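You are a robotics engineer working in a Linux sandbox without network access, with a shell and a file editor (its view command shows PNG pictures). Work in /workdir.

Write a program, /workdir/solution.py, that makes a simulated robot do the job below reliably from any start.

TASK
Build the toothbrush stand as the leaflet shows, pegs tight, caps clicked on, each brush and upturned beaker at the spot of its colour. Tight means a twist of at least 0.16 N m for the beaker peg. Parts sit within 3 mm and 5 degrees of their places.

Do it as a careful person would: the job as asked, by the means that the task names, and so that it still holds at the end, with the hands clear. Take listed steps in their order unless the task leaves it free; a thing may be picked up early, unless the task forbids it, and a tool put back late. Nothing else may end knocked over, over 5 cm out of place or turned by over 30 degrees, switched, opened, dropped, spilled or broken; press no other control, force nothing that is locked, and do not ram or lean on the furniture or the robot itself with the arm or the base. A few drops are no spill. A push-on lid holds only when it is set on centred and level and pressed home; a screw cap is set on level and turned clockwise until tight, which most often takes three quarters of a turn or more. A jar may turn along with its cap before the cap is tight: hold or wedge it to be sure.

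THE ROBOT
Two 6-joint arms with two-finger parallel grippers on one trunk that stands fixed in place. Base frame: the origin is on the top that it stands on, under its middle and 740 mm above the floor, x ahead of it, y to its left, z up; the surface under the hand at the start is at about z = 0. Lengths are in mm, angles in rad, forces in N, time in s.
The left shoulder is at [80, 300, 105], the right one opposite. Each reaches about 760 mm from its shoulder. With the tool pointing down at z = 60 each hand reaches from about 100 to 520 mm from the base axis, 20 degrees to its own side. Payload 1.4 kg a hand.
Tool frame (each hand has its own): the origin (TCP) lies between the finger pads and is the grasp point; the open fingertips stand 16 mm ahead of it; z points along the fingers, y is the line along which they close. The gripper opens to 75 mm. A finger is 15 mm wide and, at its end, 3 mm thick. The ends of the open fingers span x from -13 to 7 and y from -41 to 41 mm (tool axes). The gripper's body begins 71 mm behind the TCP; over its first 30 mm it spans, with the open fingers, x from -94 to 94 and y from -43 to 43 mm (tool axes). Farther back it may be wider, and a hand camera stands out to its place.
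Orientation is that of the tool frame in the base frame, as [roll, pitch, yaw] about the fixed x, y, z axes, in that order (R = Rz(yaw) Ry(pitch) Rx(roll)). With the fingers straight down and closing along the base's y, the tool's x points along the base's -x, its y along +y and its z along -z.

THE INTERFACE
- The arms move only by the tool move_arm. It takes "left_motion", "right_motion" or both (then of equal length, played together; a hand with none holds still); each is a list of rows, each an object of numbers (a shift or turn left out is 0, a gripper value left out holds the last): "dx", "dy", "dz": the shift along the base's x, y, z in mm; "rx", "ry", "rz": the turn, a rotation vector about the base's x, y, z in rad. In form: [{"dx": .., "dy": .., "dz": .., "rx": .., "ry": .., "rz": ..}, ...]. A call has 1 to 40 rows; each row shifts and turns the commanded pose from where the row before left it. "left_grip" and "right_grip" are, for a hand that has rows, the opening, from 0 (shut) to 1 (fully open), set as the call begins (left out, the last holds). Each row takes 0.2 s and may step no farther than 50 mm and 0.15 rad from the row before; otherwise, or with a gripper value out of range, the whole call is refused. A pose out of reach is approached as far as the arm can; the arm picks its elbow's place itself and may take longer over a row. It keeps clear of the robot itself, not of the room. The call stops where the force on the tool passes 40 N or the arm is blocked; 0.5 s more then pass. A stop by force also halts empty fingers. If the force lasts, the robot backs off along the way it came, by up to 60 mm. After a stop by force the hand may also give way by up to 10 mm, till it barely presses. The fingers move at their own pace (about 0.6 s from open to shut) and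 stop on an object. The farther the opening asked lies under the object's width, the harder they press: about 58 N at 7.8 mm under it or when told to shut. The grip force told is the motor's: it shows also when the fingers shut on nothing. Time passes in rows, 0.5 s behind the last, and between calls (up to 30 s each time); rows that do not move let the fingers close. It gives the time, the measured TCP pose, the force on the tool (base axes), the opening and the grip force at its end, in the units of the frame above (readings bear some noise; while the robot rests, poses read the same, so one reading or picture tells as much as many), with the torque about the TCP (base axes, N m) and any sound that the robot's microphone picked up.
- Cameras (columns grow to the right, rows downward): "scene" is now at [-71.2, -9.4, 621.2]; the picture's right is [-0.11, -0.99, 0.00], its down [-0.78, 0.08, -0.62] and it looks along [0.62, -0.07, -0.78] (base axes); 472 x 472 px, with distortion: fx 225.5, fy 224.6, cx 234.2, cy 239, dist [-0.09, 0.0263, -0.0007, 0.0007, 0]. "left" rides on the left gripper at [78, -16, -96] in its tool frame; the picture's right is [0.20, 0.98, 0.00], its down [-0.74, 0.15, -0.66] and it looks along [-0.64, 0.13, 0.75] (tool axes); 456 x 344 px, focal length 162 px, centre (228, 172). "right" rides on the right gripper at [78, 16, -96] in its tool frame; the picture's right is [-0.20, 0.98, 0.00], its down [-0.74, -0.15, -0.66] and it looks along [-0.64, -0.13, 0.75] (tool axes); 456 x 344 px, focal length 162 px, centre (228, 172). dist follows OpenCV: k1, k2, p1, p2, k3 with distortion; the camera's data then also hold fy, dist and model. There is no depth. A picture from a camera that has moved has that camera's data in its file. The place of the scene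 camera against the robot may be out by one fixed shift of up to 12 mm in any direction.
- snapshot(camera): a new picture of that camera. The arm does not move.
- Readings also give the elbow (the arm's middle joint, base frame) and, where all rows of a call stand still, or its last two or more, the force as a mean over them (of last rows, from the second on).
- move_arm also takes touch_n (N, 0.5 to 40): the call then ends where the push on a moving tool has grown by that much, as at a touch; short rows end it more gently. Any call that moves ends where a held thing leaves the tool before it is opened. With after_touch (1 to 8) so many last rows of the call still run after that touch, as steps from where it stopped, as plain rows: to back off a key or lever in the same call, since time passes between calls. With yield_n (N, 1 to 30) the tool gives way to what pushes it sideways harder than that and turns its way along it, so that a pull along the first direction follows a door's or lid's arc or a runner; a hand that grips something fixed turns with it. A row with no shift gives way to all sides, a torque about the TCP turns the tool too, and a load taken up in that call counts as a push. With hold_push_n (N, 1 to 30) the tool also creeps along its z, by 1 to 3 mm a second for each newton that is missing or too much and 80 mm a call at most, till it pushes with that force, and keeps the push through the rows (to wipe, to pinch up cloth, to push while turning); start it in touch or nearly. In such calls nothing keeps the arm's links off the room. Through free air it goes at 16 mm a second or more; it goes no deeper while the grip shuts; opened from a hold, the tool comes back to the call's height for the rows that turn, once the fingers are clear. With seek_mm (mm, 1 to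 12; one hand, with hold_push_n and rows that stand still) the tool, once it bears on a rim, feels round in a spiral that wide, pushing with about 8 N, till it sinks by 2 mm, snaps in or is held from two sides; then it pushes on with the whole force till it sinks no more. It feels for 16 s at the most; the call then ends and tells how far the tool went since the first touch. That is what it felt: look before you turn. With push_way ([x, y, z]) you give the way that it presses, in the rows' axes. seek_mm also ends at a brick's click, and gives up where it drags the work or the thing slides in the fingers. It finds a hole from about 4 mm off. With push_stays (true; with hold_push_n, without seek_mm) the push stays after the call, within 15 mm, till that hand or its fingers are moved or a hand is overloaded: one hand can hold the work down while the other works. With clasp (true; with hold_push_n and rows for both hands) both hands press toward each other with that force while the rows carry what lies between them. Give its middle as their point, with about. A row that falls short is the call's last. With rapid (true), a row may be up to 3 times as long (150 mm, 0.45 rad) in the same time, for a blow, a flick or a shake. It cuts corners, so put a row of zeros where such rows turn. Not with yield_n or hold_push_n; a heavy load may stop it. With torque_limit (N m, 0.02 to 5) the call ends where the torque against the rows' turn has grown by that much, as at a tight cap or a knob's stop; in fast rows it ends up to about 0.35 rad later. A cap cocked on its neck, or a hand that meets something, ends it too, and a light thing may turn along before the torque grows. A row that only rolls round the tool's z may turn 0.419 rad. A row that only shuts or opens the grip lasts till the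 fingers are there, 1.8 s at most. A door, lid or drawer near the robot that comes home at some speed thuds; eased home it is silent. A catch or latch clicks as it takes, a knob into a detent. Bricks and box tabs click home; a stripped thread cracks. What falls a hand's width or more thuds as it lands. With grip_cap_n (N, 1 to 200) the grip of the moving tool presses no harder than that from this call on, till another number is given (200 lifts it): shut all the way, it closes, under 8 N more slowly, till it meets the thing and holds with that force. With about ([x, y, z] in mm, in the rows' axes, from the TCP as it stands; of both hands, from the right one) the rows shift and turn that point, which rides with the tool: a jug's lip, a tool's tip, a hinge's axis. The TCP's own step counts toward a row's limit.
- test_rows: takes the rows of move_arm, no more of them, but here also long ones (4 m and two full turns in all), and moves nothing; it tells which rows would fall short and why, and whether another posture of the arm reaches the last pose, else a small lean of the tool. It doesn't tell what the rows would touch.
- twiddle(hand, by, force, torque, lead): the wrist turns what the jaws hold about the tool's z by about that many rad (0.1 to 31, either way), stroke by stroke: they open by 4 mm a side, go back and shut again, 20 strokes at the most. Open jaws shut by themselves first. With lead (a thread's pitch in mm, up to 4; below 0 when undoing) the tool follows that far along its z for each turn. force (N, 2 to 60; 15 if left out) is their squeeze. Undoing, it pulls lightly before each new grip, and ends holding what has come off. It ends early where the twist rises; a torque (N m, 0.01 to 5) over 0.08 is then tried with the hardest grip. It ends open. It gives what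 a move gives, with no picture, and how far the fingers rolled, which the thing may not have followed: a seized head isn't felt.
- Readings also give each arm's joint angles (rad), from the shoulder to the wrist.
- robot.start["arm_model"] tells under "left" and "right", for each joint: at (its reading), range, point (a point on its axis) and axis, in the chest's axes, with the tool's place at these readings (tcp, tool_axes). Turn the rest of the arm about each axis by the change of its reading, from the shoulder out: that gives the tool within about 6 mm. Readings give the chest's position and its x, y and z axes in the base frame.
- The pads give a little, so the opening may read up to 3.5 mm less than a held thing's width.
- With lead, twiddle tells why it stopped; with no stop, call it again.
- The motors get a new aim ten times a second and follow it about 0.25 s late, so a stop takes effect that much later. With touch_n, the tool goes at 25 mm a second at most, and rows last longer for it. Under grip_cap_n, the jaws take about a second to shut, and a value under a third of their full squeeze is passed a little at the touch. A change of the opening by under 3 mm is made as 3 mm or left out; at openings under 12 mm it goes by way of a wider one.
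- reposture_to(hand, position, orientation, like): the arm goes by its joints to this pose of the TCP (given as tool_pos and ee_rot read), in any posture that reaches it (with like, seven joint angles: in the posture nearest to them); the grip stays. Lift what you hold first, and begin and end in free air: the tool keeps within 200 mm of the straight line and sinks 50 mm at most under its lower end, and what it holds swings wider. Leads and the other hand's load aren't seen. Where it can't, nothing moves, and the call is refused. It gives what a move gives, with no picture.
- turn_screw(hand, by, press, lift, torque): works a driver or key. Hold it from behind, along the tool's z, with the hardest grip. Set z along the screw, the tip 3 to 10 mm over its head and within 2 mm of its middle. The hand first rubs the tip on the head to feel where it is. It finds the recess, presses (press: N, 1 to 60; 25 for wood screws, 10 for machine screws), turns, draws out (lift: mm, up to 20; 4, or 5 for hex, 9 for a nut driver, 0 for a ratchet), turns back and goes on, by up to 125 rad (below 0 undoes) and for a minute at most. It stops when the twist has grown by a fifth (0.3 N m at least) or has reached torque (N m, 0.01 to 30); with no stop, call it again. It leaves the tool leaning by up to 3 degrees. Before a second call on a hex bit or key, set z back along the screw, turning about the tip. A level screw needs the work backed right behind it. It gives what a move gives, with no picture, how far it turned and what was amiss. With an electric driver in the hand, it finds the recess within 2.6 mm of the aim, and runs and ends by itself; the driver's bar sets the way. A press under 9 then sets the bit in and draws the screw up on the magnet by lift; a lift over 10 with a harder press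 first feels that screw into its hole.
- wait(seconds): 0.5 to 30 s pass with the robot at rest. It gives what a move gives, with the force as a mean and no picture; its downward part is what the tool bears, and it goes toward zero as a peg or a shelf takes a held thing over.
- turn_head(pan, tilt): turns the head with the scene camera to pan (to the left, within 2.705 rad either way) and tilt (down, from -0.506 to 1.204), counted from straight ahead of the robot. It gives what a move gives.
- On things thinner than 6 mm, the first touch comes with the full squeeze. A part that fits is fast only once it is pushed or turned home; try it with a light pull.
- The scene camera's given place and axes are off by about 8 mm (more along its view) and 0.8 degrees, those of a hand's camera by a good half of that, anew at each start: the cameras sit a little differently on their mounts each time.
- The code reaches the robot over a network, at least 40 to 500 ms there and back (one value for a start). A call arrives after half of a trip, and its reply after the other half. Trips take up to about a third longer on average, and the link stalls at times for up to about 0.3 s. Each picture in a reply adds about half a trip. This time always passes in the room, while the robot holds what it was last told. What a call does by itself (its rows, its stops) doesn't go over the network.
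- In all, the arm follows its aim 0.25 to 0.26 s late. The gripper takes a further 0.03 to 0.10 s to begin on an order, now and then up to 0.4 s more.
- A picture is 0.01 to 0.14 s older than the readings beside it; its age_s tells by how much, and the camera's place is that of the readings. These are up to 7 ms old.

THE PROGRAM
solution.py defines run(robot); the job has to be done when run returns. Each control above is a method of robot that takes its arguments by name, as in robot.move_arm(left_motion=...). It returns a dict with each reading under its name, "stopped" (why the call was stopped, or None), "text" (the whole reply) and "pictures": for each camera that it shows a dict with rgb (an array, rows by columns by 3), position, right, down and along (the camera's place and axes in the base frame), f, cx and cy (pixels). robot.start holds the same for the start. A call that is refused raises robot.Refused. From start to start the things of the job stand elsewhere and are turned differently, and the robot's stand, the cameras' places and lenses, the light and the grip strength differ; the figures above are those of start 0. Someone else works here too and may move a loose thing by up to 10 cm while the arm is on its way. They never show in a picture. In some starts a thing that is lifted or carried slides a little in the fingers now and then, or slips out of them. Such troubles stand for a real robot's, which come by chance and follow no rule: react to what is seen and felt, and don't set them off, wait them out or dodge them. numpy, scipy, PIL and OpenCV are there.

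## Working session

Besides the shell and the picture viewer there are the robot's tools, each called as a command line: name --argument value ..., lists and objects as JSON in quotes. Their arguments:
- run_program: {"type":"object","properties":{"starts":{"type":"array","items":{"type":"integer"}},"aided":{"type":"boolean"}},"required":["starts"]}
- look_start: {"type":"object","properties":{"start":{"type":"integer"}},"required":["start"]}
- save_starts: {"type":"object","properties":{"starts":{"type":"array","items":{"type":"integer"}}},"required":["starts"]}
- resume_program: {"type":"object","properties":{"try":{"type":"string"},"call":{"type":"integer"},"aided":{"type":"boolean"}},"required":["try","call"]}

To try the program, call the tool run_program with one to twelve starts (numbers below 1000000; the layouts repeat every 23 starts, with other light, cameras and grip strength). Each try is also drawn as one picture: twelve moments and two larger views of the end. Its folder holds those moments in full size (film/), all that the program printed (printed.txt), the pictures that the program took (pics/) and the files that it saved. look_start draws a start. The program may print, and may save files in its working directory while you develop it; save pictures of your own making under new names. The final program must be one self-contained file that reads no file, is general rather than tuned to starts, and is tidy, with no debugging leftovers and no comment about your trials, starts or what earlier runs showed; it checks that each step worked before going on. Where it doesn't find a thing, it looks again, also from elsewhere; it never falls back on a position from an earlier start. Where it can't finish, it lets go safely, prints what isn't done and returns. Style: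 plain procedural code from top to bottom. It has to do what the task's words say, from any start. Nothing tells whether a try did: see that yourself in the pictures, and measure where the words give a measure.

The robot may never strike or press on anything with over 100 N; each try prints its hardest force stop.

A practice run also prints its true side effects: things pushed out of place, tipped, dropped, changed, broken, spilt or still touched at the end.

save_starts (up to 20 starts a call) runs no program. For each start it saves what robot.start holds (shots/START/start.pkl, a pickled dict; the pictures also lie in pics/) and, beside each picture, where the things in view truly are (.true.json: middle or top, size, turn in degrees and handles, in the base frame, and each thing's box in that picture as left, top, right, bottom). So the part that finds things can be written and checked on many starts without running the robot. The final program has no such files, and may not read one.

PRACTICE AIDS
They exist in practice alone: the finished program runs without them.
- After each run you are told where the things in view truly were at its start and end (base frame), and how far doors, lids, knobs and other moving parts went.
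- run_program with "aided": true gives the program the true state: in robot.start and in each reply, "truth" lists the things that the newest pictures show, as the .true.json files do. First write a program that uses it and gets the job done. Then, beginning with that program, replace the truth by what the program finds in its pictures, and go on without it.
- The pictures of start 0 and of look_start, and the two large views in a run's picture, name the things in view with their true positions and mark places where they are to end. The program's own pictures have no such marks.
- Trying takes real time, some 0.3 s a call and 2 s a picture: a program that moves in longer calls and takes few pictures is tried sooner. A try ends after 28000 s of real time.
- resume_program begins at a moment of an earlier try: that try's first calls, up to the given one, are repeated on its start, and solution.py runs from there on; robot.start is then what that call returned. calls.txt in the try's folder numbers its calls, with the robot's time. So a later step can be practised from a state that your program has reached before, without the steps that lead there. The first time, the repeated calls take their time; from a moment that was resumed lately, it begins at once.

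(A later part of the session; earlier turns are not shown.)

```bash
cd /workdir; cat src/a_geometry.py src/b_parts.py src/c_arm.py
```

```text
"""Builds the toothbrush stand with two arms.

Every thing is a few convex solids whose outlines are fitted to the pictures. One Kalman
filter holds the places of the things together with the errors of arms and cameras.
Lengths are in mm, angles in rad, and a pose is a 4 x 4 matrix.
"""
from types import SimpleNamespace as Bag

import cv2
import numpy as np
from numpy.linalg import inv, norm
from scipy.ndimage import binary_fill_holes, label
from scipy.optimize import linear_sum_assignment
from scipy.sparse.csgraph import dijkstra
from scipy.spatial.distance import cdist
from scipy.spatial.transform import Rotation

PI = np.pi
X, Y, Z = 0, 1, 2
RANDOM = np.random.default_rng(0)
cv2.setNumThreads(1)


# ---------------------------------------------------------------- geometry

def pose_of(rotation, position):
    pose = np.zeros(np.broadcast_shapes(np.shape(rotation)[:-2], np.shape(position)[:-1]) + (4, 4))
    pose[..., :3, :3], pose[..., :3, 3], pose[..., 3, 3] = rotation, position, 1
    return pose


def shift(x=0.0, y=0.0, z=0.0):
    return pose_of(np.eye(3), np.stack(np.broadcast_arrays(x, y, z), -1))


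def turn(axis, angle):
    i, j = (axis + 1) % 3, (axis + 2) % 3
    pose = np.zeros(np.shape(angle) + (4, 4))
    pose[..., i, i] = pose[..., j, j] = np.cos(angle)
    pose[..., j, i] = np.sin(angle)
    pose[..., i, j] = -pose[..., j, i]
    pose[..., axis, axis] = pose[..., 3, 3] = 1
    return pose


def twist(step):
    """The pose for a shift followed by a rotation vector."""
    step = np.asarray(step, float)
    return pose_of(Rotation.from_rotvec(step[..., 3:]).as_matrix(), step[..., :3])


def untwist(pose):
    return np.concatenate([pose[..., :3, 3], Rotation.from_matrix(pose[..., :3, :3]).as_rotvec()], -1)


def adjoint(pose):
    """Takes a small twist from the pose's own axes to those of its parent."""
    (x, y, z), rotation = pose[:3, 3], pose[:3, :3]
    out = np.zeros((6, 6))
    out[:3, :3] = out[3:, 3:] = rotation
    out[:3, 3:] = np.array([[0, -z, y], [z, 0, -x], [-y, x, 0]]) @ rotation
    return out


def carry(pose, points):
    return np.asarray(points) @ np.swapaxes(pose[..., :3, :3], -1, -2) + (
        pose[..., None, :3, 3] if pose.ndim > 2 else pose[:3, 3])


def unit(vectors):
    return vectors / (norm(vectors, axis=-1, keepdims=True) + 1e-12)


def loft(low, high, role="body"):
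    """The convex solid between two polygons.

    A "body" has its thing's paint, and so has a "smooth" one, which shows no creases. A "mark" is a hole or a
    spot on a face. A "blind" solid is only in the way.
    """
    low, high = np.array(low, float), np.array(high, float)
    n = len(low)
    i, j = np.arange(n), (np.arange(n) + 1) % n
    corners = np.r_[low, high]
    centre = corners.mean(0)
    middles = np.r_[(low + low[j] + high + high[j]) / 4, [low.mean(0), high.mean(0)]]
    ends = [np.cross(end[1] - end[0], end[2] - end[1]) for end in (low, high)]
    normals = unit(np.r_[np.cross(low[j] - low + high[j] - high, high - low + high[j] - low[j]), ends])
    normals *= np.sign(((middles - centre) * normals).sum(1))[:, None]
    edges = np.r_[np.c_[i, j, i, 0 * i + n], np.c_[i + n, j + n, i, 0 * i + n + 1], np.c_[j, j + n, i, j]]
    return Bag(corners=corners, centre=centre, radius=norm(corners - centre, axis=1).max(), middles=middles,
               normals=normals, offsets=(normals * middles).sum(1), edges=edges, role=role, faint=False,
               sharp=(normals[edges[:, 2]] * normals[edges[:, 3]]).sum(1) < 0.7)


def box(x, y, low, high, length, width, role="body"):
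    ring = np.array([(-1, -1), (1, -1), (1, 1), (-1, 1)]) * [length / 2, width / 2] + [x, y]
    return loft(np.c_[ring, [low] * 4], np.c_[ring, [high] * 4], role)


def cone(x, y, low, high, lower_width, upper_width, role="body"):
    angles = np.arange(24) * PI / 12
    ring = np.c_[np.cos(angles), np.sin(angles)] * 0.503
    return loft(np.c_[ring * lower_width + [x, y], [low] * 24], np.c_[ring * upper_width + [x, y], [high] * 24], role)


def faint(solid):
    """A solid whose edges often do not show, so that it tells nothing when they are missing."""
    solid.faint = True
    return solid


def disc(x, y, z, width):
    return cone(x, y, z - 0.02, z + 0.02, width, width, "mark")


def patch(x, y, z, length, width):
    return box(x, y, z - 0.02, z + 0.02, length, width, "mark")


# ---------------------------------------------------------------- the parts

# Ranges of red-over-blue, greenness and lightness, as logarithms taken against the table.
PAINTS = {
    "table": [(-0.06, 0.05), (-0.02, 0.02), (-0.8, 0.6)],
    "cream": [(0.37, 0.55), (0.0, 0.06), (-0.8, 0.9)],
    "white": [(0.24, 0.35), (-0.01, 0.03), (-0.3, 0.9)],
    "paper": [(0.33, 0.45), (-0.01, 0.03), (-0.3, 0.9)],
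    "dark": [(-0.1, 0.45), (-0.1, 0.1), (-4.0, -0.62)],
    "wood": [(0.68, 1.05), (0.02, 0.15), (-1.5, 0.5)],
    "green": [(0.05, 0.3), (0.27, 0.5), (-1.2, 0.5)],
    "orange": [(1.08, 2.0), (0.0, 0.18), (-1.2, 0.7)],
    "yellow": [(1.0, 2.5), (0.27, 0.85), (-1.2, 0.7)],
    "pink": [(0.35, 0.7), (-0.45, -0.22), (-0.6, 0.7)],
    "red": [(0.95, 2.0), (-0.7, -0.28), (-1.4, 0.3)],
}
MODEL_ERROR = np.array([0.15, 0.15, 0.15, 0.0015, 0.0015, 0.0015])
TIGHT, THREAD, SPARE, PATIENCE = 0.16, 8 * PI, 7.0, 30
FOOT_TOP, SOCKET_X, STUD_X, BRUSH_X, BRUSH_Z = 20.5, 86.0, 145.3, (-54, -18, 18, 54), 17.7

SPOTS = np.array([(x, -31.8, FOOT_TOP) for x in BRUSH_X] + [(x, -36.3, FOOT_TOP) for x in (-STUD_X, STUD_X)])
SPOT_PAINTS = ["red", "yellow", "pink", "dark", "green", "orange"]

FOOT = [box(0, 0, 0.5, FOOT_TOP, 359.7, 89.6), patch(0, 0, FOOT_TOP, 141.4, 33.25)] \
    + [disc(x, -31.8, FOOT_TOP, 13.6) for x in BRUSH_X] \
    + [solid for side in (-1, 1) for solid in (
        patch(side * SOCKET_X, 0, FOOT_TOP, 12.7, 12.7), disc(side * STUD_X, -36.3, FOOT_TOP, 12.8),
        cone(side * STUD_X, 0, FOOT_TOP, 31, 6, 6, "blind"))]
LEAFLET = [loft(*[[(x, -96, 0), (x, 57, 265), (x, -93, 0)] for x in (-210, 210)], "smooth"),
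           loft(*[[(x, -90, 0), (x, 50, 250), (x, 96, 0)] for x in (-150, 150)], "blind")]
HOLDER = [box(0, 0, 0.5, 20, 109.7, 39.9)]
RACK = [box(0, 0, 0.5, 50, 168.2, 39.7)]
DISH = [box(0, 0, 0.5, 18.2, 140, 32)] + [disc(x, 0, 18.2, 15.3) for x in BRUSH_X]
POST = [box(0, 0, 0, 13, 12, 12), cone(0, 0, 13, 93.3, 18.7, 18.7), cone(0, 0, 93.3, 114.3, 8.85, 8.85)]
BRIDGE = [box(0, 0, 0.5, 12, 203.7, 33.65)] + [disc(x, 0, 12, 16.55) for x in BRUSH_X] \
    + [disc(x, 0, 12, 9.3) for x in (-SOCKET_X, SOCKET_X)]
CAP = [cone(0, 0, 0.5, 16.5, 20.6, 20.9)]
PEG = [cone(0, 0, 0, 12.2, 27.85, 27.85), cone(0, 0, 12.2, 82.5, 11.6, 11.6), cone(0, 0, 82.5, 94.9, 34.8, 34.8)]
BEAKER = [cone(0, 0, 0, 82.7, 55.65, 47.1, "smooth"), cone(0, 0, 82.7, 86.4, 47.1, 43.4, "smooth")]
BRUSH = [cone(0, 0, 3.4, 97, 11.4, 11.4, "smooth"), cone(0, 0, 0.8, 3.4, 8.6, 11.4, "smooth"),
         faint(cone(0, 0, 97, 119.9, 11.4, 11.4, "smooth")), cone(0, 0, 119.9, 156.1, 11.4, 3.5, "smooth"),
         faint(box(0, 0.65, 156.1, 185, 10.5, 2.6, "smooth")), box(0, -6.5, 157, 183, 10, 11, "blind"),
         faint(box(-0.22, -5.95, 97.4, 118.6, 5.55, 0.7, "mark"))]


def lying(lower_radius, upper_radius, span, start=0.0):
    """A round thing on its side, resting on two rims that are span apart; the lower one is at height start on it."""
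    return shift(z=lower_radius * np.cos(np.arctan2(upper_radius - lower_radius, span))) \
        @ turn(Y, PI / 2 - np.arctan2(upper_radius - lower_radius, span)) @ shift(z=-start)


def upside_down(height):
    return shift(z=height) @ turn(X, PI)


def surface_points(solids, spacing):
    """Points along all edges of the solids, thinned out to about the given spacing."""
    points = []
    for solid in solids:
        for start, end in solid.corners[solid.edges[:, :2]] if solid.role != "mark" else []:
            points += list(np.linspace(start, end, 2 + int(norm(end - start) / spacing)))
    kept = [points[0]]
    for point in points:
        if norm(kept - point, axis=1).min() > 0.6 * spacing:
            kept.append(point)
    return np.array(kept)


def kind(solids, symmetry, rests=(), spacing=9.0, coarse=1, holds=(), turns=24, squeeze=200, vague=0.0):
    """A kind of thing. It looks the same in symmetry many turns about its z, and starts in the first of its rests.

    Each hold is (x, z, width, reach, cost): a point of the thing that comes between the pads, reach mm ahead of the TCP.
    One picture leaves the distance of a thin thing vague by a share of it.
    """
    return Bag(solids=solids, symmetry=symmetry, rests=list(rests) or [shift()], coarse=coarse, holds=holds, turns=turns,
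               squeeze=squeeze, vague=vague, grasps=None,
               points=surface_points(solids[:1] if coarse > 1 else solids, spacing))


KINDS = {
    "foot": kind(FOOT, 1, spacing=25),
    "leaflet": kind(LEAFLET, 1, spacing=40, coarse=15),
    "rack": kind(RACK, 2),
    "holder": kind(HOLDER, 2),
    "dish": kind(DISH, 2, holds=[(x, 13, 32, 10, abs(x) / 100) for x in (0, -30, 30, -58, 58)], turns=2),
    "post": kind(POST, 4, [lying(9.4, 9.4, 80) @ turn(Z, roll) for roll in np.arange(6) * PI / 12],
                 holds=[(0, 75, 19, 4, 0), (0, 75, 19, 8, 1.5)]),
    "bridge": kind(BRIDGE, 2, holds=[(x, 8, 34, 10, abs(x) / 100) for x in (0, -36, 36, -68, 68)], turns=2),
    "cap": kind(CAP, 24, holds=[(0, 10, 21, 9, 0)]),
    "peg": kind(PEG, 24, [lying(14, 18, 82.5), shift(), upside_down(94.9)],
                holds=[(0, 88.7, 35.5, 4, 0), (0, 88.7, 35.5, -3, 0), (0, 45, 12, 8, 0)]),
    "beaker": kind(BEAKER, 24, [shift(), lying(27.8, 23.5, 82.7), upside_down(86.4)], holds=[(0, 66, 49, 4, 0)],
                   squeeze=14, vague=0.004),
    "brush": kind(BRUSH, 1, [lying(5.7, 5.7, 100) @ turn(Z, roll) for roll in (0, PI)],
                  holds=[(0, 113, 11.5, 6, 0), (0, 113, 11.5, 9, 1.5)], vague=0.03),
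}
INVENTORY = [("foot", "cream"), ("leaflet", "paper"), ("rack", "wood"), ("holder", "wood"), ("post", "wood"),
             ("post", "wood"), ("brush", "red"), ("brush", "yellow"), ("brush", "pink"), ("brush", "dark"),
             ("bridge", "wood"), ("dish", "white"), ("beaker", "green"), ("beaker", "orange"), ("peg", "white"),
             ("peg", "white"), ("cap", "dark"), ("cap", "dark")]
FIXTURES = {"post": ("holder", (-28, 28), 7.0), "brush": ("rack", (-60, -20, 20, 60), 4.8)}


def joint(rims=(), ends=((0, 0, 0),), tilts=(-0.3, 0.6), care=0.5, play=(0.3, 0.003, 0.03), spiral=0.5, pivot=None):
    """How a thing goes into its place.

    Its ends pass rims at these heights over the place, with the hand tilted to it by no more than tilts. Let go,
    it rests with some play: sideways, in tilt and in yaw. A deep joint is a loose one that is entered far from the hand;
    the thing stands best in it with its pivot on the joint's axis.
    """
    return Bag(rims=rims, lift=max([24] + [rim + 14 for rim in rims]), ends=np.array(ends, float), tilts=tilts, care=care,
               play=play, spiral=spiral, deep=pivot is not None, pivot=pivot)


JOINTS = {
    "table": joint(tilts=(-PI, PI), care=0, play=(1, 0.01, 0.02)),
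    "holder": joint([13], tilts=(-PI, PI), care=0),
    "rack": joint([46], tilts=(-0.3, 1.35), care=0, play=(1, 0.02, 0.1), spiral=0.8, pivot=(0, 1, 0)),
    "dish": joint([6], [(-70, 0, 0), (70, 0, 0)], play=(0.5, 0.003, 0.005)),
    "post": joint([13], tilts=(-0.55, 1.35)),
    "bridge": joint([21], [(-SOCKET_X, 0, 0), (SOCKET_X, 0, 0)], play=(0.5, 0.003, 0.004), spiral=0.8),
    "cap": joint([9], play=(0.5, 0.01, 0), spiral=0.9),
    "peg": joint([10.5], tilts=(0, 0)),
    "beaker": joint([84], tilts=(-0.6, 1.35), play=(1, 0, 0), spiral=1.5, pivot=(0, 0, 85)),
    "brush": joint([94.8, 15], tilts=(-0.3, 1.35), care=1.5, play=(1, 0.015, 0.12), spiral=1.2, pivot=(0, 0.8, 10)),
}


# ---------------------------------------------------------------- the arms

UPPER_ARM, FOREARM, CRANK, WRIST = 264.1, 252.3, 0.2407, 72.9
LINKS = [shift(), shift(x=20), shift(z=UPPER_ARM), shift(-FOREARM * np.sin(CRANK), 0, FOREARM * np.cos(CRANK)),
         shift(z=WRIST), shift()]
AXES = [Z, Y, Y, Y, X, Z]
FLANGE_TO_TCP = shift(44, 0, 167.7)
LOWEST = np.array([-2.93, -1.45, 0.35, -1.47, -1.35, -1.98])
HIGHEST = np.array([2.93, 1.95, 2.9, 1.475, 1.35, 1.98])
LEEWAY, OUTWARD_SWING = 0.03, 2.5
FRICTION = np.array([0.008, 0.017, 0.013, 0.010, 0.011, 0.012])
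STIFFNESS = np.array([80, 80, 80, 10, 10, 10]) * 1000.0
BACKLASH = np.array([0.0026, 0.0008, 0.0004, 0.001, 0.002, 0.0028])
WANDER = np.array([0.001, 0.001, 0.0012, 0.002, 0.002, 0.002])
FULL_GAP = 75.0

# Balls (x, y, z, radius) that cover the robot: per link in its frame, the hand in the tool's, a finger from its pad.
LINK_BALLS = [(1, 0, 0, z, 41) for z in (40, 85, 130, 175)] + [(1, 0, 0, 215, 50)] \
    + [(2, x, y, z, 46) for x, z in ((0, 0), (-55, 25)) for y in (-22, 22)] \
    + [(2, -60, 0, z, 39) for z in (75, 115, 155, 195)] \
    + [(3, 0, 0, 0, 44), (3, -35, 0, 30, 38), (3, -52, 0, 73, 40)]
HAND_BALLS = [(-44, 0, z, 35) for z in (-168, -140, -115)] + [(x, y, -88, 25) for x in (-68, -20) for y in (-18, 18)] \
    + [(x, y, -76, 14) for x in (-82, -44, -4) for y in (-32, 32)]
CAMERA_BALLS = [(86, 17, -104, 21), (58, 12, -110, 13), (32, 8, -113, 13), (6, 4, -116, 13)]
FINGER_BALLS = [(2, 1.5, 13, 3), (3, 2, 7, 4), (-4, 2, 7, 4), (2, 2.5, -1, 5), (-10, 2.5, -1, 5)] \
    + [(x, y, -12, 6.5) for x, y in ((1, 1.5), (-10, 0), (-21, -2))] + [(x, y, -26, 9) for x, y in ((-1, 3), (-18, -1), (-33, -4))] \
    + [(x, y, -42, 12) for x, y in ((-3, 7), (-28, -1), (-50, -6))] \
    + [(x, y, -59, 14) for x, y in ((-3, 13), (-30, 6), (-58, 0), (-85, -6))]
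# Cuts through a finger: z, its camera side, its back edge, its thickness.
FINGER_CUTS = [(12.1, 6.2, -4.8, 2.65), (0, 6.9, -16, 4.5), (-15, 7.4, -25.9, 6.7), (-35, 8.5, -39.4, 13.7), (-58, 9, -90, 30)]


def chain(base, joints):
    """The frames of the six links and of the tool."""
    frames, pose = [], base
    for k in range(6):
        pose = pose @ LINKS[k] @ turn(AXES[k], joints[..., k])
        frames.append(pose)
    return frames + [pose @ FLANGE_TO_TCP]


def solve(base, tool):
    """The joint angles for tool poses, NaN where they are out of reach."""
    flange = inv(base) @ tool @ inv(FLANGE_TO_TCP)
    x, y, z = np.moveaxis(flange[..., :3, 3], -1, 0)
    swing = np.arctan2(y, x)
    hand = turn(Z, -swing) @ flange
    pitch = (np.arctan2(hand[..., 0, 2], hand[..., 2, 2]) + 1) % (2 * PI) - 1
    out, up = np.hypot(x, y) - 20 - WRIST * np.sin(pitch), z - WRIST * np.cos(pitch)
    cosine = (out ** 2 + up ** 2 - UPPER_ARM ** 2 - FOREARM ** 2) / (2 * UPPER_ARM * FOREARM)
    bend = np.arccos(np.where(np.abs(cosine) <= 1, cosine, np.nan))
    shoulder = np.arctan2(out, up) - np.arctan2(FOREARM * np.sin(bend), UPPER_ARM + FOREARM * cosine)
    return np.stack([swing, shoulder, bend + CRANK, pitch - shoulder - bend - CRANK,
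                     -np.arcsin(np.clip(hand[..., 1, 2], -1, 1)), np.arctan2(hand[..., 1, 0], hand[..., 1, 1])], -1)


def weights(joints):
    """The torque of gravity on each joint, in N m."""
    pitch = joints[..., 1:4].sum(-1)
    wrist = (0.79 + 0.47 * np.cos(joints[..., 4])) * np.sin(pitch)
    elbow = wrist + 4.8 * np.sin(joints[..., 1] + joints[..., 2] - CRANK)
    side = 0.47 * np.sin(joints[..., 4]) * np.cos(pitch)
    return np.stack([0 * side, elbow + 7.8 * np.sin(joints[..., 1]), elbow, wrist, side, 0 * side], -1)


def joint_errors(arm, joints):
    offset, sag, wander = arm.errors.reshape(3, 6)
    return offset + sag * weights(joints) + wander


def true_frames(arm, joints):
    return chain(arm.base.pose, joints + joint_errors(arm, joints))


def tool_now(arm):
    return true_frames(arm, arm.joints)[6]


def joints_for(arm, tool, leeway=LEEWAY, lean=0.2):
    """What the joints read when the tool truly has these poses; NaN beyond their limits.

    Where the wrist cannot bend down far enough, the tool leans outward, by up to lean.
    """
    def readings(tool):
        joints = solve(arm.base.pose, tool)
        return joints - joint_errors(arm, joints - arm.errors[:6])

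    joints, leant, rate = readings(tool), 0, 1.5
    outward = turn(Z, np.nan_to_num(joints[..., 0]))
    for _ in range(3):
        bend = np.nan_to_num(joints[..., 3])
        step = np.clip(leant + (bend - HIGHEST[3] - leeway + 0.005) / rate, 0, lean) - leant
        if not step.any():
            break
        leant = leant + step
        joints = readings(pose_of((outward @ turn(Y, -leant) @ inv(outward) @ tool)[..., :3, :3], tool[..., :3, 3]))
        rate = np.clip((bend - np.nan_to_num(joints[..., 3])) / (step + 1e-9), 0.4, 5)
    within = (joints > LOWEST - leeway) & (joints < HIGHEST + leeway) & (arm.sign * joints[..., :1] > -OUTWARD_SWING)
    return np.where(within.all(-1, keepdims=True), joints, np.nan)


def hand_balls(arm, gap):
    finger = np.array(FINGER_BALLS) + [0, gap / 2, 0, 0]
    return np.r_[HAND_BALLS, np.array(CAMERA_BALLS) * [1, arm.sign, 1, 1], finger, finger * [1, -1, 1, 1]]


def robot_balls(arm, joints, on_tool):
    """Centres and radii of the balls on the links, followed by those on the tool."""
    frames, links = true_frames(arm, joints), np.array(LINK_BALLS, float)
    centres = [carry(frames[k], links[links[:, 0] == k, 1:4]) for k in (1, 2, 3)] + [carry(frames[6], on_tool[:, :3])]
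    return np.concatenate(centres, -2), np.r_[links[:, 4], on_tool[:, 3]]


def hand_solids(gap):
    solids = [box(-42, 0, -101, -58, 104, 130, "blind"), cone(-44, 0, -170, -101, 62, 62, "blind")]
    for side in (-1, 1):
        cuts = [[(front, side * gap / 2, z), (front, side * (gap / 2 + thickness), z), (back, side * gap / 2, z)]
                for z, front, back, thickness in FINGER_CUTS]
        solids += [loft(cuts[k], cuts[k + 1], "smooth" if k < 3 else "blind") for k in range(4)]
    return solids
```

```bash
cd /workdir; cat src/g_plan.py src/h_move.py
```

```text
# ---------------------------------------------------------------- keeping clear

LEVERS = np.array([400, 400, 350, 230, 170, 110])
SIGHT = 40.0
PADDING = {"pedestal": 20, "mast": 5}
NOTHING = np.zeros((0, 4))


def other_arm(arm):
    return next(other for other in world.arms if other is not arm)


def distances(points, thing):
    """How far points are at least from a thing."""
    local = (points - thing.pose[:3, 3]) @ thing.pose[:3, :3]
    return np.min([(local @ solid.normals.T - solid.offsets).max(1) for solid in thing.solids if solid.role != "mark"], 0)


def obstacles():
    """The things that stand about, and the room over a fixture whose parts have not all been seen yet."""
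    things = [thing for thing in world.things + world.fixed if thing.pose is not None and not thing.holder]
    for name, (holder, holes, depth) in FIXTURES.items():
        fixture = named(holder)[0]
        if fixture.pose is not None and any(thing.pose is None and not thing.handled for thing in named(name)):
            height = depth + KINDS[name].points[:, 2].max()
            things.append(Bag(name="room", pose=fixture.pose, solids=[box(0, 0, 0, height, 2 * holes[-1] + 30, 40)]))
    return things


def load_of(arm):
    """Small balls along the edges of the held thing."""
    return np.pad(carry(arm.held.pose, arm.held.points), ((0, 0), (0, 1)), constant_values=2) if arm.held else NOTHING


def clearance(arm, joints, gap, load=NOTHING, ignoring=None, beside=None):
    """The least distance of the arm and its load from everything else, up to SIGHT.

    Large parts count as padded, and the wrist has to stay ahead of the shoulder's axis. The fingers may graze the table
    to take a thin thing. The other arm is taken to be at rest, unless its joints are given as beside.
    """
    joints, other = np.asarray(joints), other_arm(arm)
    centres, radii = robot_balls(arm, joints, np.r_[hand_balls(arm, gap), load])
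    radii[:len(LINK_BALLS + HAND_BALLS + CAMERA_BALLS)] += 4
    points, sizes = centres.reshape(-1, 3), np.tile(radii, len(joints))
    beyond_wrist = np.tile(np.arange(len(radii)) >= len(LINK_BALLS), len(joints))
    floor = 130 * any(thing.pose is None for thing in world.things) - 3 * bool(ignoring and ignoring.name in FIXTURES)
    room = np.minimum(points[:, 2] - sizes - floor * beyond_wrist, SIGHT)
    for thing in obstacles():
        if thing is ignoring:
            continue
        corners = carry(thing.pose, np.concatenate([solid.corners for solid in thing.solids]))
        near = np.flatnonzero(points[:, 2] - sizes < corners[:, 2].max() + SIGHT)
        for axis in (X, Y):
            near = near[np.abs(points[near, axis] - (corners[:, axis].max() + corners[:, axis].min()) / 2)
                        < np.ptp(corners[:, axis]) / 2 + sizes[near] + SIGHT]
        if thing is arm.pedestal:
            near = near[beyond_wrist[near]]
        padding = PADDING.get(thing.name, 0) * (sizes[near] > 10)
        room[near] = np.minimum(room[near], distances(points[near], thing) - sizes[near] - padding)
    far_centres, far_radii = robot_balls(other, other.rest if beside is None else beside,
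                                         np.r_[hand_balls(other, FULL_GAP), load_of(other)])
    near = np.flatnonzero(((points > far_centres.min(0) - 150) & (points < far_centres.max(0) + 150)).all(1))
    if len(near):
        room[near] = np.minimum(room[near], (cdist(points[near], far_centres) - far_radii).min(1) - sizes[near] - 10)
    room, hand = room.reshape(len(joints), -1), slice(len(LINK_BALLS), None)
    for k in range(5):
        room[:, hand] = np.minimum(room[:, hand], norm(centres[:, hand] - centres[:, k:k + 1], axis=2) - radii[hand] - radii[k])
    outreach = np.sin(np.cumsum(joints[:, 1:4], 1) - [0, CRANK, 0]) @ [UPPER_ARM, FOREARM, WRIST]
    return np.minimum(room.min(1), outreach - 30)


def travel(one, other):
    return norm((one - other) * LEVERS, axis=-1)


def route(arm, goal, gap):
    """Joint waypoints from where the arm is to the goal, or None: the shortest clear way through random postures."""
    ends, load, beside = np.array([arm.joints, goal]), load_of(arm), other_arm(arm).joints
    at_ends = clearance(arm, ends, gap, load, beside=beside)

    def clear(joints):
        needed = np.minimum(margin, (at_ends - 1.5 + 0.2 * np.maximum(travel(joints[:, None], ends) - 10, 0)).min(1))
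        return clearance(arm, joints, gap, load, beside=beside) >= needed

    def passable(one, other):
        return clear(np.linspace(one, other, 5 + int(travel(one, other) / 14))).all()

    for count, spread, margin in ((0, 0, 20), (200, 0.3, 20), (500, 0.6, 20), (700, 0.6, 12), (900, 1.0, 12), (900, 0.6, 7)):
        nodes = ends[0] + np.clip(RANDOM.uniform(-0.3, 1.3, (count, 1)), 0, 1) * (ends[1] - ends[0])
        strays = RANDOM.normal(size=(count, 6)) * [0.7, 0.7, 0.7, 1, 1, 1.5] - [0, 0.5, 0.3, 0, 0, 0]
        nodes = np.clip(nodes + RANDOM.uniform(0.1, 1, (count, 1)) * spread * strays, LOWEST, HIGHEST)
        nodes = np.r_[ends, nodes[clear(nodes)]] if count else ends
        costs, checked = travel(nodes[:, None], nodes) ** 2 + 1000, set()
        for _ in range(80):
            before = dijkstra(costs, indices=1, return_predecessors=True)[1]
            if before[0] < 0:
                break
            way = [0]
            while way[-1] != 1:
                way.append(before[way[-1]])
            blocked = [(a, b) for a, b in set(zip(way, way[1:])) - checked if not passable(nodes[a], nodes[b])]
            checked.update(zip(way, way[1:]))
            for a, b in blocked:
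                costs[a, b] = costs[b, a] = 0
            if not blocked:
                kept = [0]
                while kept[-1] < len(way) - 1:
                    kept.append(next(k for k in range(len(way) - 1, 0, -1)
                                     if k == kept[-1] + 1 or passable(nodes[way[kept[-1]]], nodes[way[k]])))
                return nodes[way][kept]
    return None


# ---------------------------------------------------------------- moving

class Setback(Exception):
    """A step did not go as it should."""


class NoWay(Setback):
    """A posture cannot be reached; nothing has moved."""


def pose_in(reply, side):
    return pose_of(Rotation.from_euler("xyz", reply[side + "_ee_rot"]).as_matrix(), np.array(reply[side + "_tool_pos"]))


def note_joints(arm, reading):
    """The motors' readings run ahead of the links by the backlash, on the side that they pull to."""
    joints = reading - BACKLASH * np.clip(2 * (arm.aim - reading) / FRICTION, -1, 1)
    let_wander(arm, norm(joints - arm.joints))
    arm.joints = joints


def note(arm, reply):
    arm.reply, arm.gap = reply, reply[arm.side + "_finger_gap"]
    tool = pose_in(reply, arm.side)
    if reply["stopped"]:
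        arm.command = tool
    arm.aim = solve(arm.shoulder, arm.command)
    note_joints(arm, solve(arm.shoulder, tool))
    arm.clicked |= "snap" in reply["text"] or "click" in reply["text"]
    for cap in named("cap") if "pop" in reply["text"] else []:
        cap.place = None


def check_grip(arm):
    """Notices when a held thing has left the fingers."""
    thing = arm.held
    if thing and arm.reply["stopped"]:
        note(arm, world.robot.wait(seconds=1))
    if thing and arm.gap < arm.move.width - 6:
        arm.held = thing.holder = None
        lose(thing, tool_now(arm)[:3, 3])
        raise Setback("the %s slipped out of the fingers" % thing.name)


def take_command(arm):
    """Makes the commanded pose a known one again, after a call that shifted it by itself."""
    arm.command = chain(arm.shoulder, np.clip(arm.joints + arm.lag.mean(0), LOWEST, HIGHEST))[6]
    try:
        note(arm, world.robot.reposture_to(hand=arm.side, position=arm.command[:3, 3].tolist(),
                                           orientation=Rotation.from_matrix(arm.command[:3, :3]).as_euler("xyz").tolist()))
    except world.robot.Refused:
        note(arm, world.robot.wait(seconds=0.5))


def send(arm, aims, gap=None, **options):
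    """Commands joint angles, one row each unless it is too long. True if the call ran to its end."""
    rows = []
    for pose in chain(arm.shoulder, np.clip(aims, LOWEST - 0.058, HIGHEST + 0.058))[6]:
        last = rows[-1][1] if rows else arm.command
        step = np.r_[pose[:3, 3] - last[:3, 3], untwist(pose @ inv(last))[3:]]
        count = 1 + int(max(norm(step[:3]) / 49, norm(step[3:]) / 0.148))
        for k in range(1, count + 1):
            reached = pose_of(twist(step * k / count)[:3, :3] @ last[:3, :3], last[:3, 3] + step[:3] * k / count)
            rows.append((dict(zip(("dx", "dy", "dz", "rx", "ry", "rz"), (step / count).tolist())), reached))
    if gap is not None:
        options[arm.side + "_grip"] = float(np.clip(gap / FULL_GAP, 0, 1))
    for first in range(0, len(rows), 40):
        options[arm.side + "_motion"] = [row for row, _ in rows[first:first + 40]]
        arm.command = rows[first:first + 40][-1][1]
        reply = world.robot.move_arm(**options)
        note(arm, reply)
        if "out of reach" in reply["text"]:
            take_command(arm)
        check_grip(arm)
        if reply["stopped"] or "out of reach" in reply["text"]:
            return False
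    return True


def glide(arm, path, gap=None, free=True, **options):
    """Follows joint angles, each joint aimed ahead by what friction holds it back. In free air that lag is learnt."""
    start, aims, aim, anchor = arm.joints, [], arm.aim, arm.joints
    ways = np.zeros(6)
    for joints in path:
        moving = np.abs(joints - anchor) * LEVERS > np.where(np.sign(joints - anchor) == ways, 0, 0.6)
        ways = np.where(moving, np.sign(joints - anchor), ways)
        anchor = np.where(moving, joints, anchor)
        aim = np.where(moving, joints + np.where(ways > 0, arm.lag[1], arm.lag[0]), aim)
        aims.append(aim)
    done = send(arm, aims + aims[-1:] * 2, gap, **options)
    if done and free:
        for side, way in enumerate((-1, 1)):
            slid = (ways == way) & (way * (arm.joints - start) > 0.004)
            lag = way * np.clip(way * (arm.aim - arm.joints), 0, 3 * FRICTION)
            arm.lag[side] += 0.4 * slid * (lag - arm.lag[side])
    print("      glide", ((arm.joints - path[-1]) * 1e3).round(1), ((arm.aim - arm.joints) * 1e3).round(1), ways, ((path[-1] - start) * 1e3).round(), weights(arm.joints).round(1), file=GLIDES)  # dev
    return done


def drive(arm, goal, gap=None):
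    """Takes the arm round all known things to a posture."""
    way = route(arm, goal, arm.gap if gap is None else gap)
    if way is None:
        raise NoWay("no clear way for the %s arm" % arm.side)
    arm.parked = False
    legs = [a + (b - a) * np.sin(np.linspace(0, PI / 2, 4 + int(travel(a, b) / 45))[1:, None]) ** 2 for a, b in zip(way, way[1:])]
    if not glide(arm, np.concatenate(legs), gap):
        raise Setback("the %s arm was stopped on its way" % arm.side)


def park(arm):
    if not arm.parked:
        drive(arm, arm.rest)
        arm.parked, arm.watching = True, False


def go(arm, goal, gap=None):
    """Drives to a posture once the other arm has made way."""
    if arm.watching:
        park(arm)
    park(other_arm(arm))
    drive(arm, goal, gap)


def reach(arm, tool):
    joints = joints_for(arm, tool)
    if np.isnan(joints).any():
        raise NoWay("out of the %s arm's reach" % arm.side)
    return joints


def between(start, goal, shares):
    """Poses on the straight way from one pose to another."""
    steps = np.array(shares)[:, None] * np.r_[goal[:3, 3] - start[:3, 3], untwist(goal @ inv(start))[3:]]
    return pose_of(twist(steps)[:, :3, :3] @ start[:3, :3], start[:3, 3] + steps[:, :3])


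def slide(arm, goal, pace=6.0, gap=None, **options):
    """Moves the tool in a straight line, by about pace mm a row."""
    way = untwist(inv(tool_now(arm)) @ goal)
    count = 1 + int(max(norm(way[:3]), 150 * norm(way[3:])) / pace)
    return glide(arm, reach(arm, between(tool_now(arm), goal, np.arange(1, count + 1) / count)), gap, **options)


def back_off(arm, distance):
    """Draws the tool back along itself, as far as the arm reaches."""
    path = joints_for(arm, tool_now(arm) @ shift(z=-np.linspace(0, distance, 2 + int(distance / 6))[1:]), 0.058, 0.4)
    if not np.isnan(path).all():
        glide(arm, path[~np.isnan(path[:, 0])])


def levers(arm, joints, point):
    """How a point that rides on the tool moves with each joint."""
    frames = true_frames(arm, joints)
    return np.array([np.cross(frames[k][:3, AXES[k]], point - frames[k][:3, 3]) for k in range(6)])


def swoop(arm, tool, point, beyond):
    """Comes down through a pose of the tool from just above it, with care for one point.

    Creeping joints stick and jump, so four of them get there first, all from one side, and only two do the descent.
    """
    joints, up = reach(arm, tool), np.zeros(6)
    up[2:4] = np.linalg.lstsq(levers(arm, joints, point)[2:4].T, [0, 0, 1], rcond=0.12)[0]
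    aside = -0.01 * (up == 0)
    path = [joints + share * aside + height * up for share, height in ((1, 7), (1, 7), (0.5, 6))]
    glide(arm, path + [joints + height * up for height in np.linspace(5, -beyond, int(3 + beyond / 2))], free=False)


def rub(arm, path, point, force):
    """Follows joint angles while bearing down with a force at a point."""
    glide(arm, [joints + levers(arm, joints, point) @ [0, 0, -force] / STIFFNESS for joints in path], free=False)


def press(arm, pose, force, rows=6):
    """Aims so that the held thing, once at a pose, bears there with a force. A tremor keeps the joints from sticking."""
    joints = reach(arm, pose @ inv(arm.held.pose))
    aim = joints + arm.lag.mean(0) + levers(arm, joints, pose[:3, 3]) @ force / STIFFNESS
    size = (arm.lag[1] - arm.lag[0]) / 2 + [1, 0.5, 0.5, 2, 2, 1] / LEVERS
    waves = np.sin(RANDOM.uniform(0, 2 * PI, 6) + np.arange(rows)[:, None] * RANDOM.uniform(1.3, 2.2, 6))
    send(arm, np.r_[aim + size * waves, [aim]])
```

```bash
cd /workdir; cat src/j_grasp.py; sed -n 1,230p src/k_steps.py
```

```text
# ---------------------------------------------------------------- choosing grasps

def grasps_of(kind):
    """All ways to hold a kind of thing, by hold and tilt, and by the turn about its z."""
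    if kind.grasps is None:
        tilts = np.arange(-24, 24) * PI / 24
        x, z, width, reach, cost, tilt = np.array([hold + (tilt,) for hold in kind.holds for tilt in tilts]).T
        poses = turn(Z, np.arange(kind.turns) * 2 * PI / kind.turns) \
            @ (shift(x, 0, z) @ turn(Y, tilt) @ turn(X, PI) @ shift(z=-reach))[:, None]
        points = carry(inv(poses), kind.points)
        ahead, across, depth = np.moveaxis(points, -1, 0)
        cuts = np.array(FINGER_CUTS)[::-1]
        between = (depth < 16) & (ahead < 10) & (ahead > np.interp(depth, cuts[:, 0], cuts[:, 2]) - 2)
        balls = np.array(HAND_BALLS + CAMERA_BALLS + [(x, -y, z, r) for x, y, z, r in CAMERA_BALLS])
        fits = ((np.abs(across) * between).max(2) < width[:, None] / 2 + 1.5) \
            & ((norm(points[..., None, :] - balls[:, :3], axis=-1) - balls[:, 3]).min((2, 3)) > 4)
        kind.grasps = Bag(poses=poses, tilt=tilt, width=width, back=np.maximum(28 - (depth * between).min(2), 40),
                          cost=np.where(fits, cost[:, None], np.inf))
    return kind.grasps


def assess(arm, thing, pose, joint):
    """The cost of each grasp for taking a thing from a pose or leaving it there."""
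    grasps = grasps_of(thing.kind)
    tools = pose @ grasps.poses
    tilt = grasps.tilt[:, None]
    allowed = (tools[..., 2, 2] < -0.2) & (tilt > joint.tilts[0] - 0.01) & (tilt < joint.tilts[1] + 0.01)
    costs = np.where(allowed, grasps.cost + joint.care * np.abs(tilt), np.inf)
    k = np.nonzero(costs < np.inf)
    stations = [shift(z=height) @ tools[k] for height in (0, 8, joint.lift / 2, joint.lift)] \
        + [tools[k] @ shift(z=-share * grasps.back[k]) for share in (0.5, 1)]
    joints = joints_for(arm, np.array(stations), -LEEWAY, np.array([0, 0.03, 0.07, 0.15, 0.15, 0.35])[:, None])
    reached = ~np.isnan(joints).any((0, 2))
    strain = 0.3 * joints[0, :, 4] ** 2 + 0.05 * joints[0, :, 5] ** 2 + 8 * np.maximum(0.75 - joints[..., 2].min(0), 0) \
        + 8 * np.maximum(np.abs(joints[..., 4:]).max(0) - HIGHEST[4:] + 0.2, 0).sum(1)
    costs[k] += np.where(reached, 0.5 * (1 + tools[k][:, 2, 2]) + strain, np.inf)
    for width in np.unique(grasps.width[k[0][reached]]):
        some = reached & (grasps.width[k[0]] == width)
        room = clearance(arm, joints[:, some].reshape(-1, 6), width + 2 * SPARE, ignoring=thing).reshape(6, -1)
        room[:2] = np.minimum(room[:2], clearance(arm, joints[:2, some].reshape(-1, 6), width, ignoring=thing).reshape(2, -1))
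        costs[k[0][some], k[1][some]] += np.where(room.min(0) > 0.5, (2 / (np.maximum(room, 0) + 1)).sum(0), np.inf)
    return costs


def site(thing, pose, joint, support, blocked=()):
    """A pose of a thing with the costs of both arms. Grasps that its symmetry makes alike count as their best one.

    On its stud, a peg costs the more the fewer of them there are, as the strokes get short.
    """
    costs = np.array([assess(arm, thing, pose, joint) for arm in world.arms])
    for side, hold, copy in blocked:
        costs[side, max(hold - 1, 0):hold + 2, np.arange(copy - 2, copy + 3) % thing.kind.turns] += 1
        costs[side, hold, copy] += 2
    if joint is JOINTS["peg"]:
        costs += 40 / np.maximum((costs < np.inf).sum(2, keepdims=True), 1)
    costs = costs.reshape(2, costs.shape[1], thing.kind.symmetry, -1)
    return Bag(pose=pose, joint=joint, support=support, costs=costs.min(2), copies=costs.argmin(2))


def stopovers(thing, count):
    """Where a thing could be set down to be gripped anew: at random on bare table, or a brush in a free hole."""
    others = [other for other in obstacles() if other is not thing]
    if thing.name == "brush":
        _, holes, depth = FIXTURES["brush"]
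        rack, foot = named("rack")[0], named("foot")[0]
        for pose, joint, support in [(rack.pose @ shift(x, 0, depth), JOINTS["rack"], rack) for x in holes] \
                + [(foot.pose @ shift(x, 0, BRUSH_Z), JOINTS["brush"], foot) for x in BRUSH_X]:
            if all(norm(other.pose[:3, 3] - pose[:3, 3]) > 15 for other in named("brush") if other.pose is not None):
                yield from ((pose @ turn(Z, yaw), joint, support) for yaw in np.arange(8) * PI / 4)
        return
    points = table_points()
    points = points[np.min([distances(points + [0, 0, 5], other) for other in others], 0) > 50]
    nearness = np.exp(-(norm(points - named("foot")[0].pose[:3, 3], axis=1) / 220) ** 2)
    for point in RANDOM.choice(points, count, p=nearness / nearness.sum()):
        rest = thing.kind.rests[RANDOM.integers(len(thing.kind.rests))]
        pose = shift(*point) @ turn(Z, RANDOM.uniform(-PI, PI)) @ shift(*-carry(rest, thing.points).mean(0)[:2]) @ rest
        outline = carry(pose, thing.points)
        if min(distances(outline, other).min() for other in others) > 25 and all(over_table(p, 60) for p in outline[::10]):
            yield pose, JOINTS["table"], None


def plan(thing, place, count):
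    """The first move on the cheapest way to a place on the foot, with stopovers unless count is 0; or None."""
    foot = named("foot")[0]
    if thing.engaged and norm(thing.pose[:3, 3] - (foot.pose @ place)[:3, 3]) > 20:
        return None
    sites = [site(thing, thing.pose, thing.joint, thing.support, thing.missed),
             site(thing, foot.pose @ place, JOINTS[thing.name], foot, thing.failed)]
    if not all((entry.costs < np.inf).any() for entry in sites):
        return None
    sites += [site(thing, *stop) for stop in thing.stops + (list(stopovers(thing, count)) if count and not thing.engaged else [])]
    table = np.array([entry.costs.ravel() for entry in sites])
    moves = np.array([(row + table).min(1) for row in table]) + 5
    totals, onward = dijkstra(np.where(moves < np.inf, moves, 0), indices=1, return_predecessors=True)
    if totals[0] == np.inf:
        return None
    start, end, later = sites[0], sites[onward[0]], onward[onward[0]]
    k = np.unravel_index((start.costs + end.costs).argmin(), start.costs.shape)
    grasps, period = grasps_of(thing.kind), start.costs.shape[2]
    which, turns = (k[1], start.copies[k] * period + k[2]), end.copies[k] - start.copies[k]
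    support, goal = end.support, end.pose @ turn(Z, turns * 2 * PI / thing.kind.symmetry)
    return Bag(thing=thing, arm=world.arms[k[0]], key=(k[0],) + which, end_key=k[:2] + (end.copies[k] * period + k[2],),
               grasp=grasps.poses[which], back=grasps.back[which],
               width=grasps.width[k[1]], opening=grasps.width[k[1]] + 2 * SPARE, tilt=grasps.tilt[k[1]],
               support=support, goal=inv(support.pose) @ goal if support else goal, joint=end.joint,
               place=place if end is sites[1] else None, cost=totals[0], retries=0,
               stops=[(sites[later].pose, sites[later].joint, sites[later].support)] if later > 1 else [])


def choose(tasks):
    """The best next move for any of some things with their places.

    A brush that needs a stopover goes first, while holes are still free, and one that stands in a wrong hole goes on.
    """
    tasks = [task for task in tasks if task[0].support is named("foot")[0]] or tasks
    moves = [plan(thing, place, 0) for thing, place in tasks]
    awkward = [task for task, move in zip(tasks, moves) if not move and (task[0].name == "brush" or not any(moves))]
    for count in (60, 150, 300):
        for thing, place in awkward:
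            move = plan(thing, place, count)
            if move:
                return move
        if any(moves):
            return min(filter(None, moves), key=lambda move: move.cost)
    look_closely(tasks[0][0])
    raise Setback("no way to take the %s to its place" % tasks[0][0].name)


# ---------------------------------------------------------------- taking and setting down

def look(arm, *first):
    """Looks with the hand, and before that with the other one if it keeps watch. Tells what the better picture shows."""
    helper = other_arm(arm)
    watched = study(snap(helper.side), first) if helper.watching else [None] * len(first)
    return [other or own for other, own in zip(watched, study(snap(arm.side), first))]


def set_gap(arm, gap, **options):
    send(arm, [arm.aim], gap, **options)


def relax(arm):
    """Aims the joints at where they are, so that the hand presses on nothing."""
    send(arm, [arm.joints + arm.lag.mean(0)])


def approach(move):
    """Brings the open fingers round a thing, looking at it twice on the way."""
    thing, arm = move.thing, move.arm
    planned = thing.pose @ move.grasp
    go(arm, reach(arm, planned @ shift(z=-move.back)), move.opening)
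    for back in (move.back, 12):
        if back < move.back:
            slide(arm, thing.pose @ move.grasp @ shift(z=-back))
        loosen(thing, 0.15 * play_of(thing))
        if look(arm, thing)[0] is False and back == move.back:
            lose(thing, middle_of(thing))
            raise Setback("the %s is not where it was" % thing.name)
        miss = untwist(inv(planned) @ thing.pose @ move.grasp)
        if norm(miss[:3]) > 8 or norm(miss[3:]) > 0.15:
            back_off(arm, move.back - back)
            raise Setback("the %s lies elsewhere than thought" % thing.name)
    goal, lead = thing.pose @ move.grasp, np.zeros(3)
    for attempt in range(4):
        if attempt:
            slide(arm, shift(*lead) @ goal @ shift(z=-12))
        slide(arm, shift(*lead) @ goal, 4)
        miss = untwist(inv(tool_now(arm)) @ goal)
        print("    reach", miss[:3].round(1))  # dev
        if norm(miss[:3] / [2.5, 3.5, 3]) < 1:
            break
        lead += 0.4 * goal[:3, :3] @ np.clip(miss[:3], -6, 6)
    return miss


def pick(move):
    thing, arm = move.thing, move.arm
    thing.missed.append(move.key)
    reached = norm(approach(move)[:3]) < 6
    if reached:
        set_gap(arm, 0, grip_cap_n=thing.kind.squeeze)
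    print("    gap", arm.gap, arm.reply[arm.side + "_grasp_force"])  # dev
    if not reached or not -4.5 < arm.gap - move.width < 3:
        set_gap(arm, move.opening)
        back_off(arm, move.back)
        raise Setback("the fingers did not close on the %s" % thing.name)
    move.origin = Bag(goal=thing.pose, joint=thing.joint, support=thing.support)
    if thing.support:
        move.origin.goal = inv(thing.support.pose) @ thing.pose
    thing.haunts = [(end.support, end.goal, end.joint) for end in (move.origin, move) if end.support]
    pose = twist(untwist(inv(tool_now(arm)) @ thing.pose @ move.grasp) * [1, 0, 1, 0, 1, 0]) @ inv(move.grasp)
    spin = np.sqrt(world.covariance[thing.slot, thing.slot][5, 5]) * (thing.name in FIXTURES)
    believe(thing, pose, with_spin(adjoint(inv(pose)) * [0.8, 0.4, 0.8, 0.008, 0.008, 0.008], spin))
    arm.held, arm.move, thing.holder, thing.handled = thing, move, arm, True
    if not thing.engaged:
        slide(arm, shift(z=thing.joint.lift) @ tool_now(arm))
        check_held(arm)


def check_held(arm, slack=0.02):
    thing = arm.held
    loosen(thing, slack * play_of(thing))
    look(arm, thing)
    print("    held", untwist(thing.pose @ arm.move.grasp).round(3), arm.gap)  # dev


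def hand_over(arm):
    """Counts the held thing as resting where it is now; if that is at its goal, then upright and at the goal's height."""
    move, thing, joint = arm.move, arm.held, arm.move.joint
    pose, goal = tool_now(arm) @ thing.pose, goal_of(move)
    if np.abs(misses(arm)).max() < 5:
        pose = pose_of(goal[:3, :3], np.r_[middle_of(thing, pose)[:2] - middle_of(thing, goal)[:2], 0] + goal[:3, 3])
        root = doubt_of(pose, 1 + joint.play[0], 0.3 if joint.deep else 0.7, 0.008 + joint.play[1], 0.02 + joint.play[2], thing.points.mean(0))
    else:
        root = doubt_of(pose, 4, 4, 0.05, 0.05)
    arm.held = thing.holder = None
    believe(thing, pose, root, move.support)
    thing.joint, thing.stops = joint, move.stops


def let_go(arm):
    relax(arm)
    if arm.held:
        hand_over(arm)
    set_gap(arm, arm.move.opening)
    back_off(arm, arm.move.back)


# ---------------------------------------------------------------- fitting things into their places

def goal_of(move):
    return move.support.pose @ move.goal if move.support else move.goal


def tool_for(arm, height):
    """The tool's pose that has the held thing at a height over its goal."""
    return shift(z=height) @ goal_of(arm.move) @ inv(arm.held.pose)


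def misses(arm):
    """Where the held thing's ends are, counted from where the goal has them."""
    ends = arm.move.joint.ends
    return carry(tool_now(arm) @ arm.held.pose, ends) - carry(goal_of(arm.move), ends)


def height(arm):
    return misses(arm)[:, 2].max()


def bring(arm, lift):
    """Carries the held thing to a height over its goal, which may have been moved meanwhile."""
    for _ in range(4):
        go(arm, reach(arm, tool_for(arm, lift)))
        check_held(arm)
        if norm((true_frames(arm, reach(arm, tool_for(arm, lift)))[6] - tool_now(arm))[:3, 3]) < 12:
            return
    raise Setback("could not bring the %s over its place" % arm.held.name)


def keep_watch(arm):
    """Posts the other hand where its camera sees from the side how the held thing goes in, if there is such a place."""
    helper, goal, lift = other_arm(arm), goal_of(arm.move), arm.move.joint.lift
    tools = np.array([tool_for(arm, height) for height in (lift, lift / 2, 0)] + [tool_for(arm, 0) @ shift(z=-arm.move.back)])
    stations = joints_for(arm, tools, 0.3)
    points = carry(goal, [(0, 0, z) for z in np.linspace(0, lift + 50, 9)])
    options = np.concatenate([lookouts(helper, points[2:-2], distance) for distance in (230, 290)])
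    for station in stations[~np.isnan(stations[:, 0])]:
        options = options[clearance(helper, options, FULL_GAP, beside=station) > 20] if len(options) else options

    def worth(joints):
        ray = points[4] - (true_frames(helper, joints)[6] @ helper.mount.pose)[:3, 3]
        seen = in_view(helper, joints, points, stations[0]).mean() + in_view(helper, joints, points[:5], stations[2]).mean()
        return seen * (0.5 + abs(unit(ray) @ tools[0, :3, Y])) / (300 + norm(ray))

    for joints in sorted(options[:150], key=worth, reverse=True)[:4]:
        try:
            drive(helper, joints)
        except NoWay:
            continue
        helper.watching = True
        print("    watch %d options, worth %.2f" % (len(options), 500 * worth(joints)), (true_frames(helper, joints)[6] @ helper.mount.pose)[:3, 3].round())  # dev
        return


def draw_out(arm, rim):
    if misses(arm)[:, 2].min() < rim - 2:
        press(arm, shift(z=rim + 4) @ goal_of(arm.move), [0, 0, 0], 4)
    slide(arm, tool_for(arm, rim + 7), 4, free=False)


def tip_in(arm, rim):
    """The dish dips a corner into the recess, slides to the end wall, lowers its long edge and slides to the side wall."""
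    goal, (length, width, _) = goal_of(arm.move), arm.held.points.max(0)
    for end, side in RANDOM.permutation([(-1, -1), (-1, 1), (1, -1), (1, 1)]):
        corner = shift(length * end, width * side)
        poses = [goal @ shift(-back * end, -aside * side, rim - 3) @ corner @ turn(Y, end * pitch) @ turn(X, -side * 0.12) @ inv(corner)
                 for back, aside, pitch in ((6, 4, 0.05), (0, 4, 0.05), (0, 4, 0), (0, 0, 0))]
        if not np.isnan(joints_for(arm, np.array(poses) @ inv(arm.held.pose), lean=0)).any():
            break
    slide(arm, shift(z=8) @ poses[0] @ inv(arm.held.pose))
    slide(arm, poses[0] @ inv(arm.held.pose), 2, free=False)
    state(arm, "entry %d %d" % (end, side))  # dev
    for pose, force in zip(poses[1:] + [goal], [(1.2, 0, -1.5), (0.9, 0, -2), (0, 1.6, -2), (0, 0.6, -3)]):
        press(arm, pose, goal[:3, :3] @ (np.array(force) * [end, side, 1]))
        state(arm, "tip")  # dev


def pass_rim(arm, rim):
    """Tries an opening, along a widening spiral, until the held thing goes in.

    Where it lands on something firm, the landing shows how far the arm strays. The pins sway and show nothing.
    """
    move, joint, lead, phase = arm.move, arm.move.joint, np.zeros(3), RANDOM.uniform(0, 2 * PI)
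    long, firm = len(joint.ends) > 1, joint is not JOINTS["bridge"] and joint is not JOINTS["cap"]
    depth = 6 if joint.deep else 3.5
    for attempt in range(8 if joint is JOINTS["dish"] else 16):
        if attempt:
            draw_out(arm, rim)
        else:
            slide(arm, tool_for(arm, rim + 6))
        if long or attempt % 2 == 0:
            check_held(arm)
        stray = carry(turn(Z, phase + 2.4 * attempt), [joint.spiral * np.sqrt(attempt), 0, 0])
        if joint is JOINTS["dish"]:
            tip_in(arm, rim)
        else:
            swoop(arm, shift(*lead + stray) @ tool_for(arm, rim), goal_of(move)[:3, 3] + [0, 0, rim], depth + 2 * joint.deep)
        if long and height(arm) < rim - 0.5:
            check_held(arm, 0.25)
        state(arm, "peck")  # dev
        lead -= 0.6 * firm * np.clip(misses(arm).mean(0) - stray, -3, 3) * [1, 1, 0]
        if rim - depth - 0.5 < height(arm) < (rim - 1.5 if joint is JOINTS["bridge"] else np.inf):
            press(arm, shift(*stray) @ shift(z=rim - depth - 2.5) @ goal_of(move), [0, 0, -1])
            if long and height(arm) < rim - 2:
                check_held(arm, 0.1)
            state(arm, "rub")  # dev
        if height(arm) < rim - depth:
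            return
    draw_out(arm, rim)
    raise Setback("the %s does not go in" % arm.held.name)


def set_down(arm):
    slide(arm, tool_for(arm, 8))
    slide(arm, tool_for(arm, -1.5), 2.5, free=False)
    state(arm, "down")  # dev


def centre(arm):
    """Lands a loosely fitting thing, and lands it anew until it is in the middle of its play."""
    def miss():
        return (carry(tool_now(arm) @ arm.held.pose, pivot) - carry(goal_of(arm.move), pivot * [0, 0, 1])) * [1, 1, 0]

    pivot = np.array(arm.move.joint.pivot, float)
    lead = -goal_of(arm.move)[:3, :2] @ pivot[:2]
    slide(arm, tool_for(arm, 7))
```

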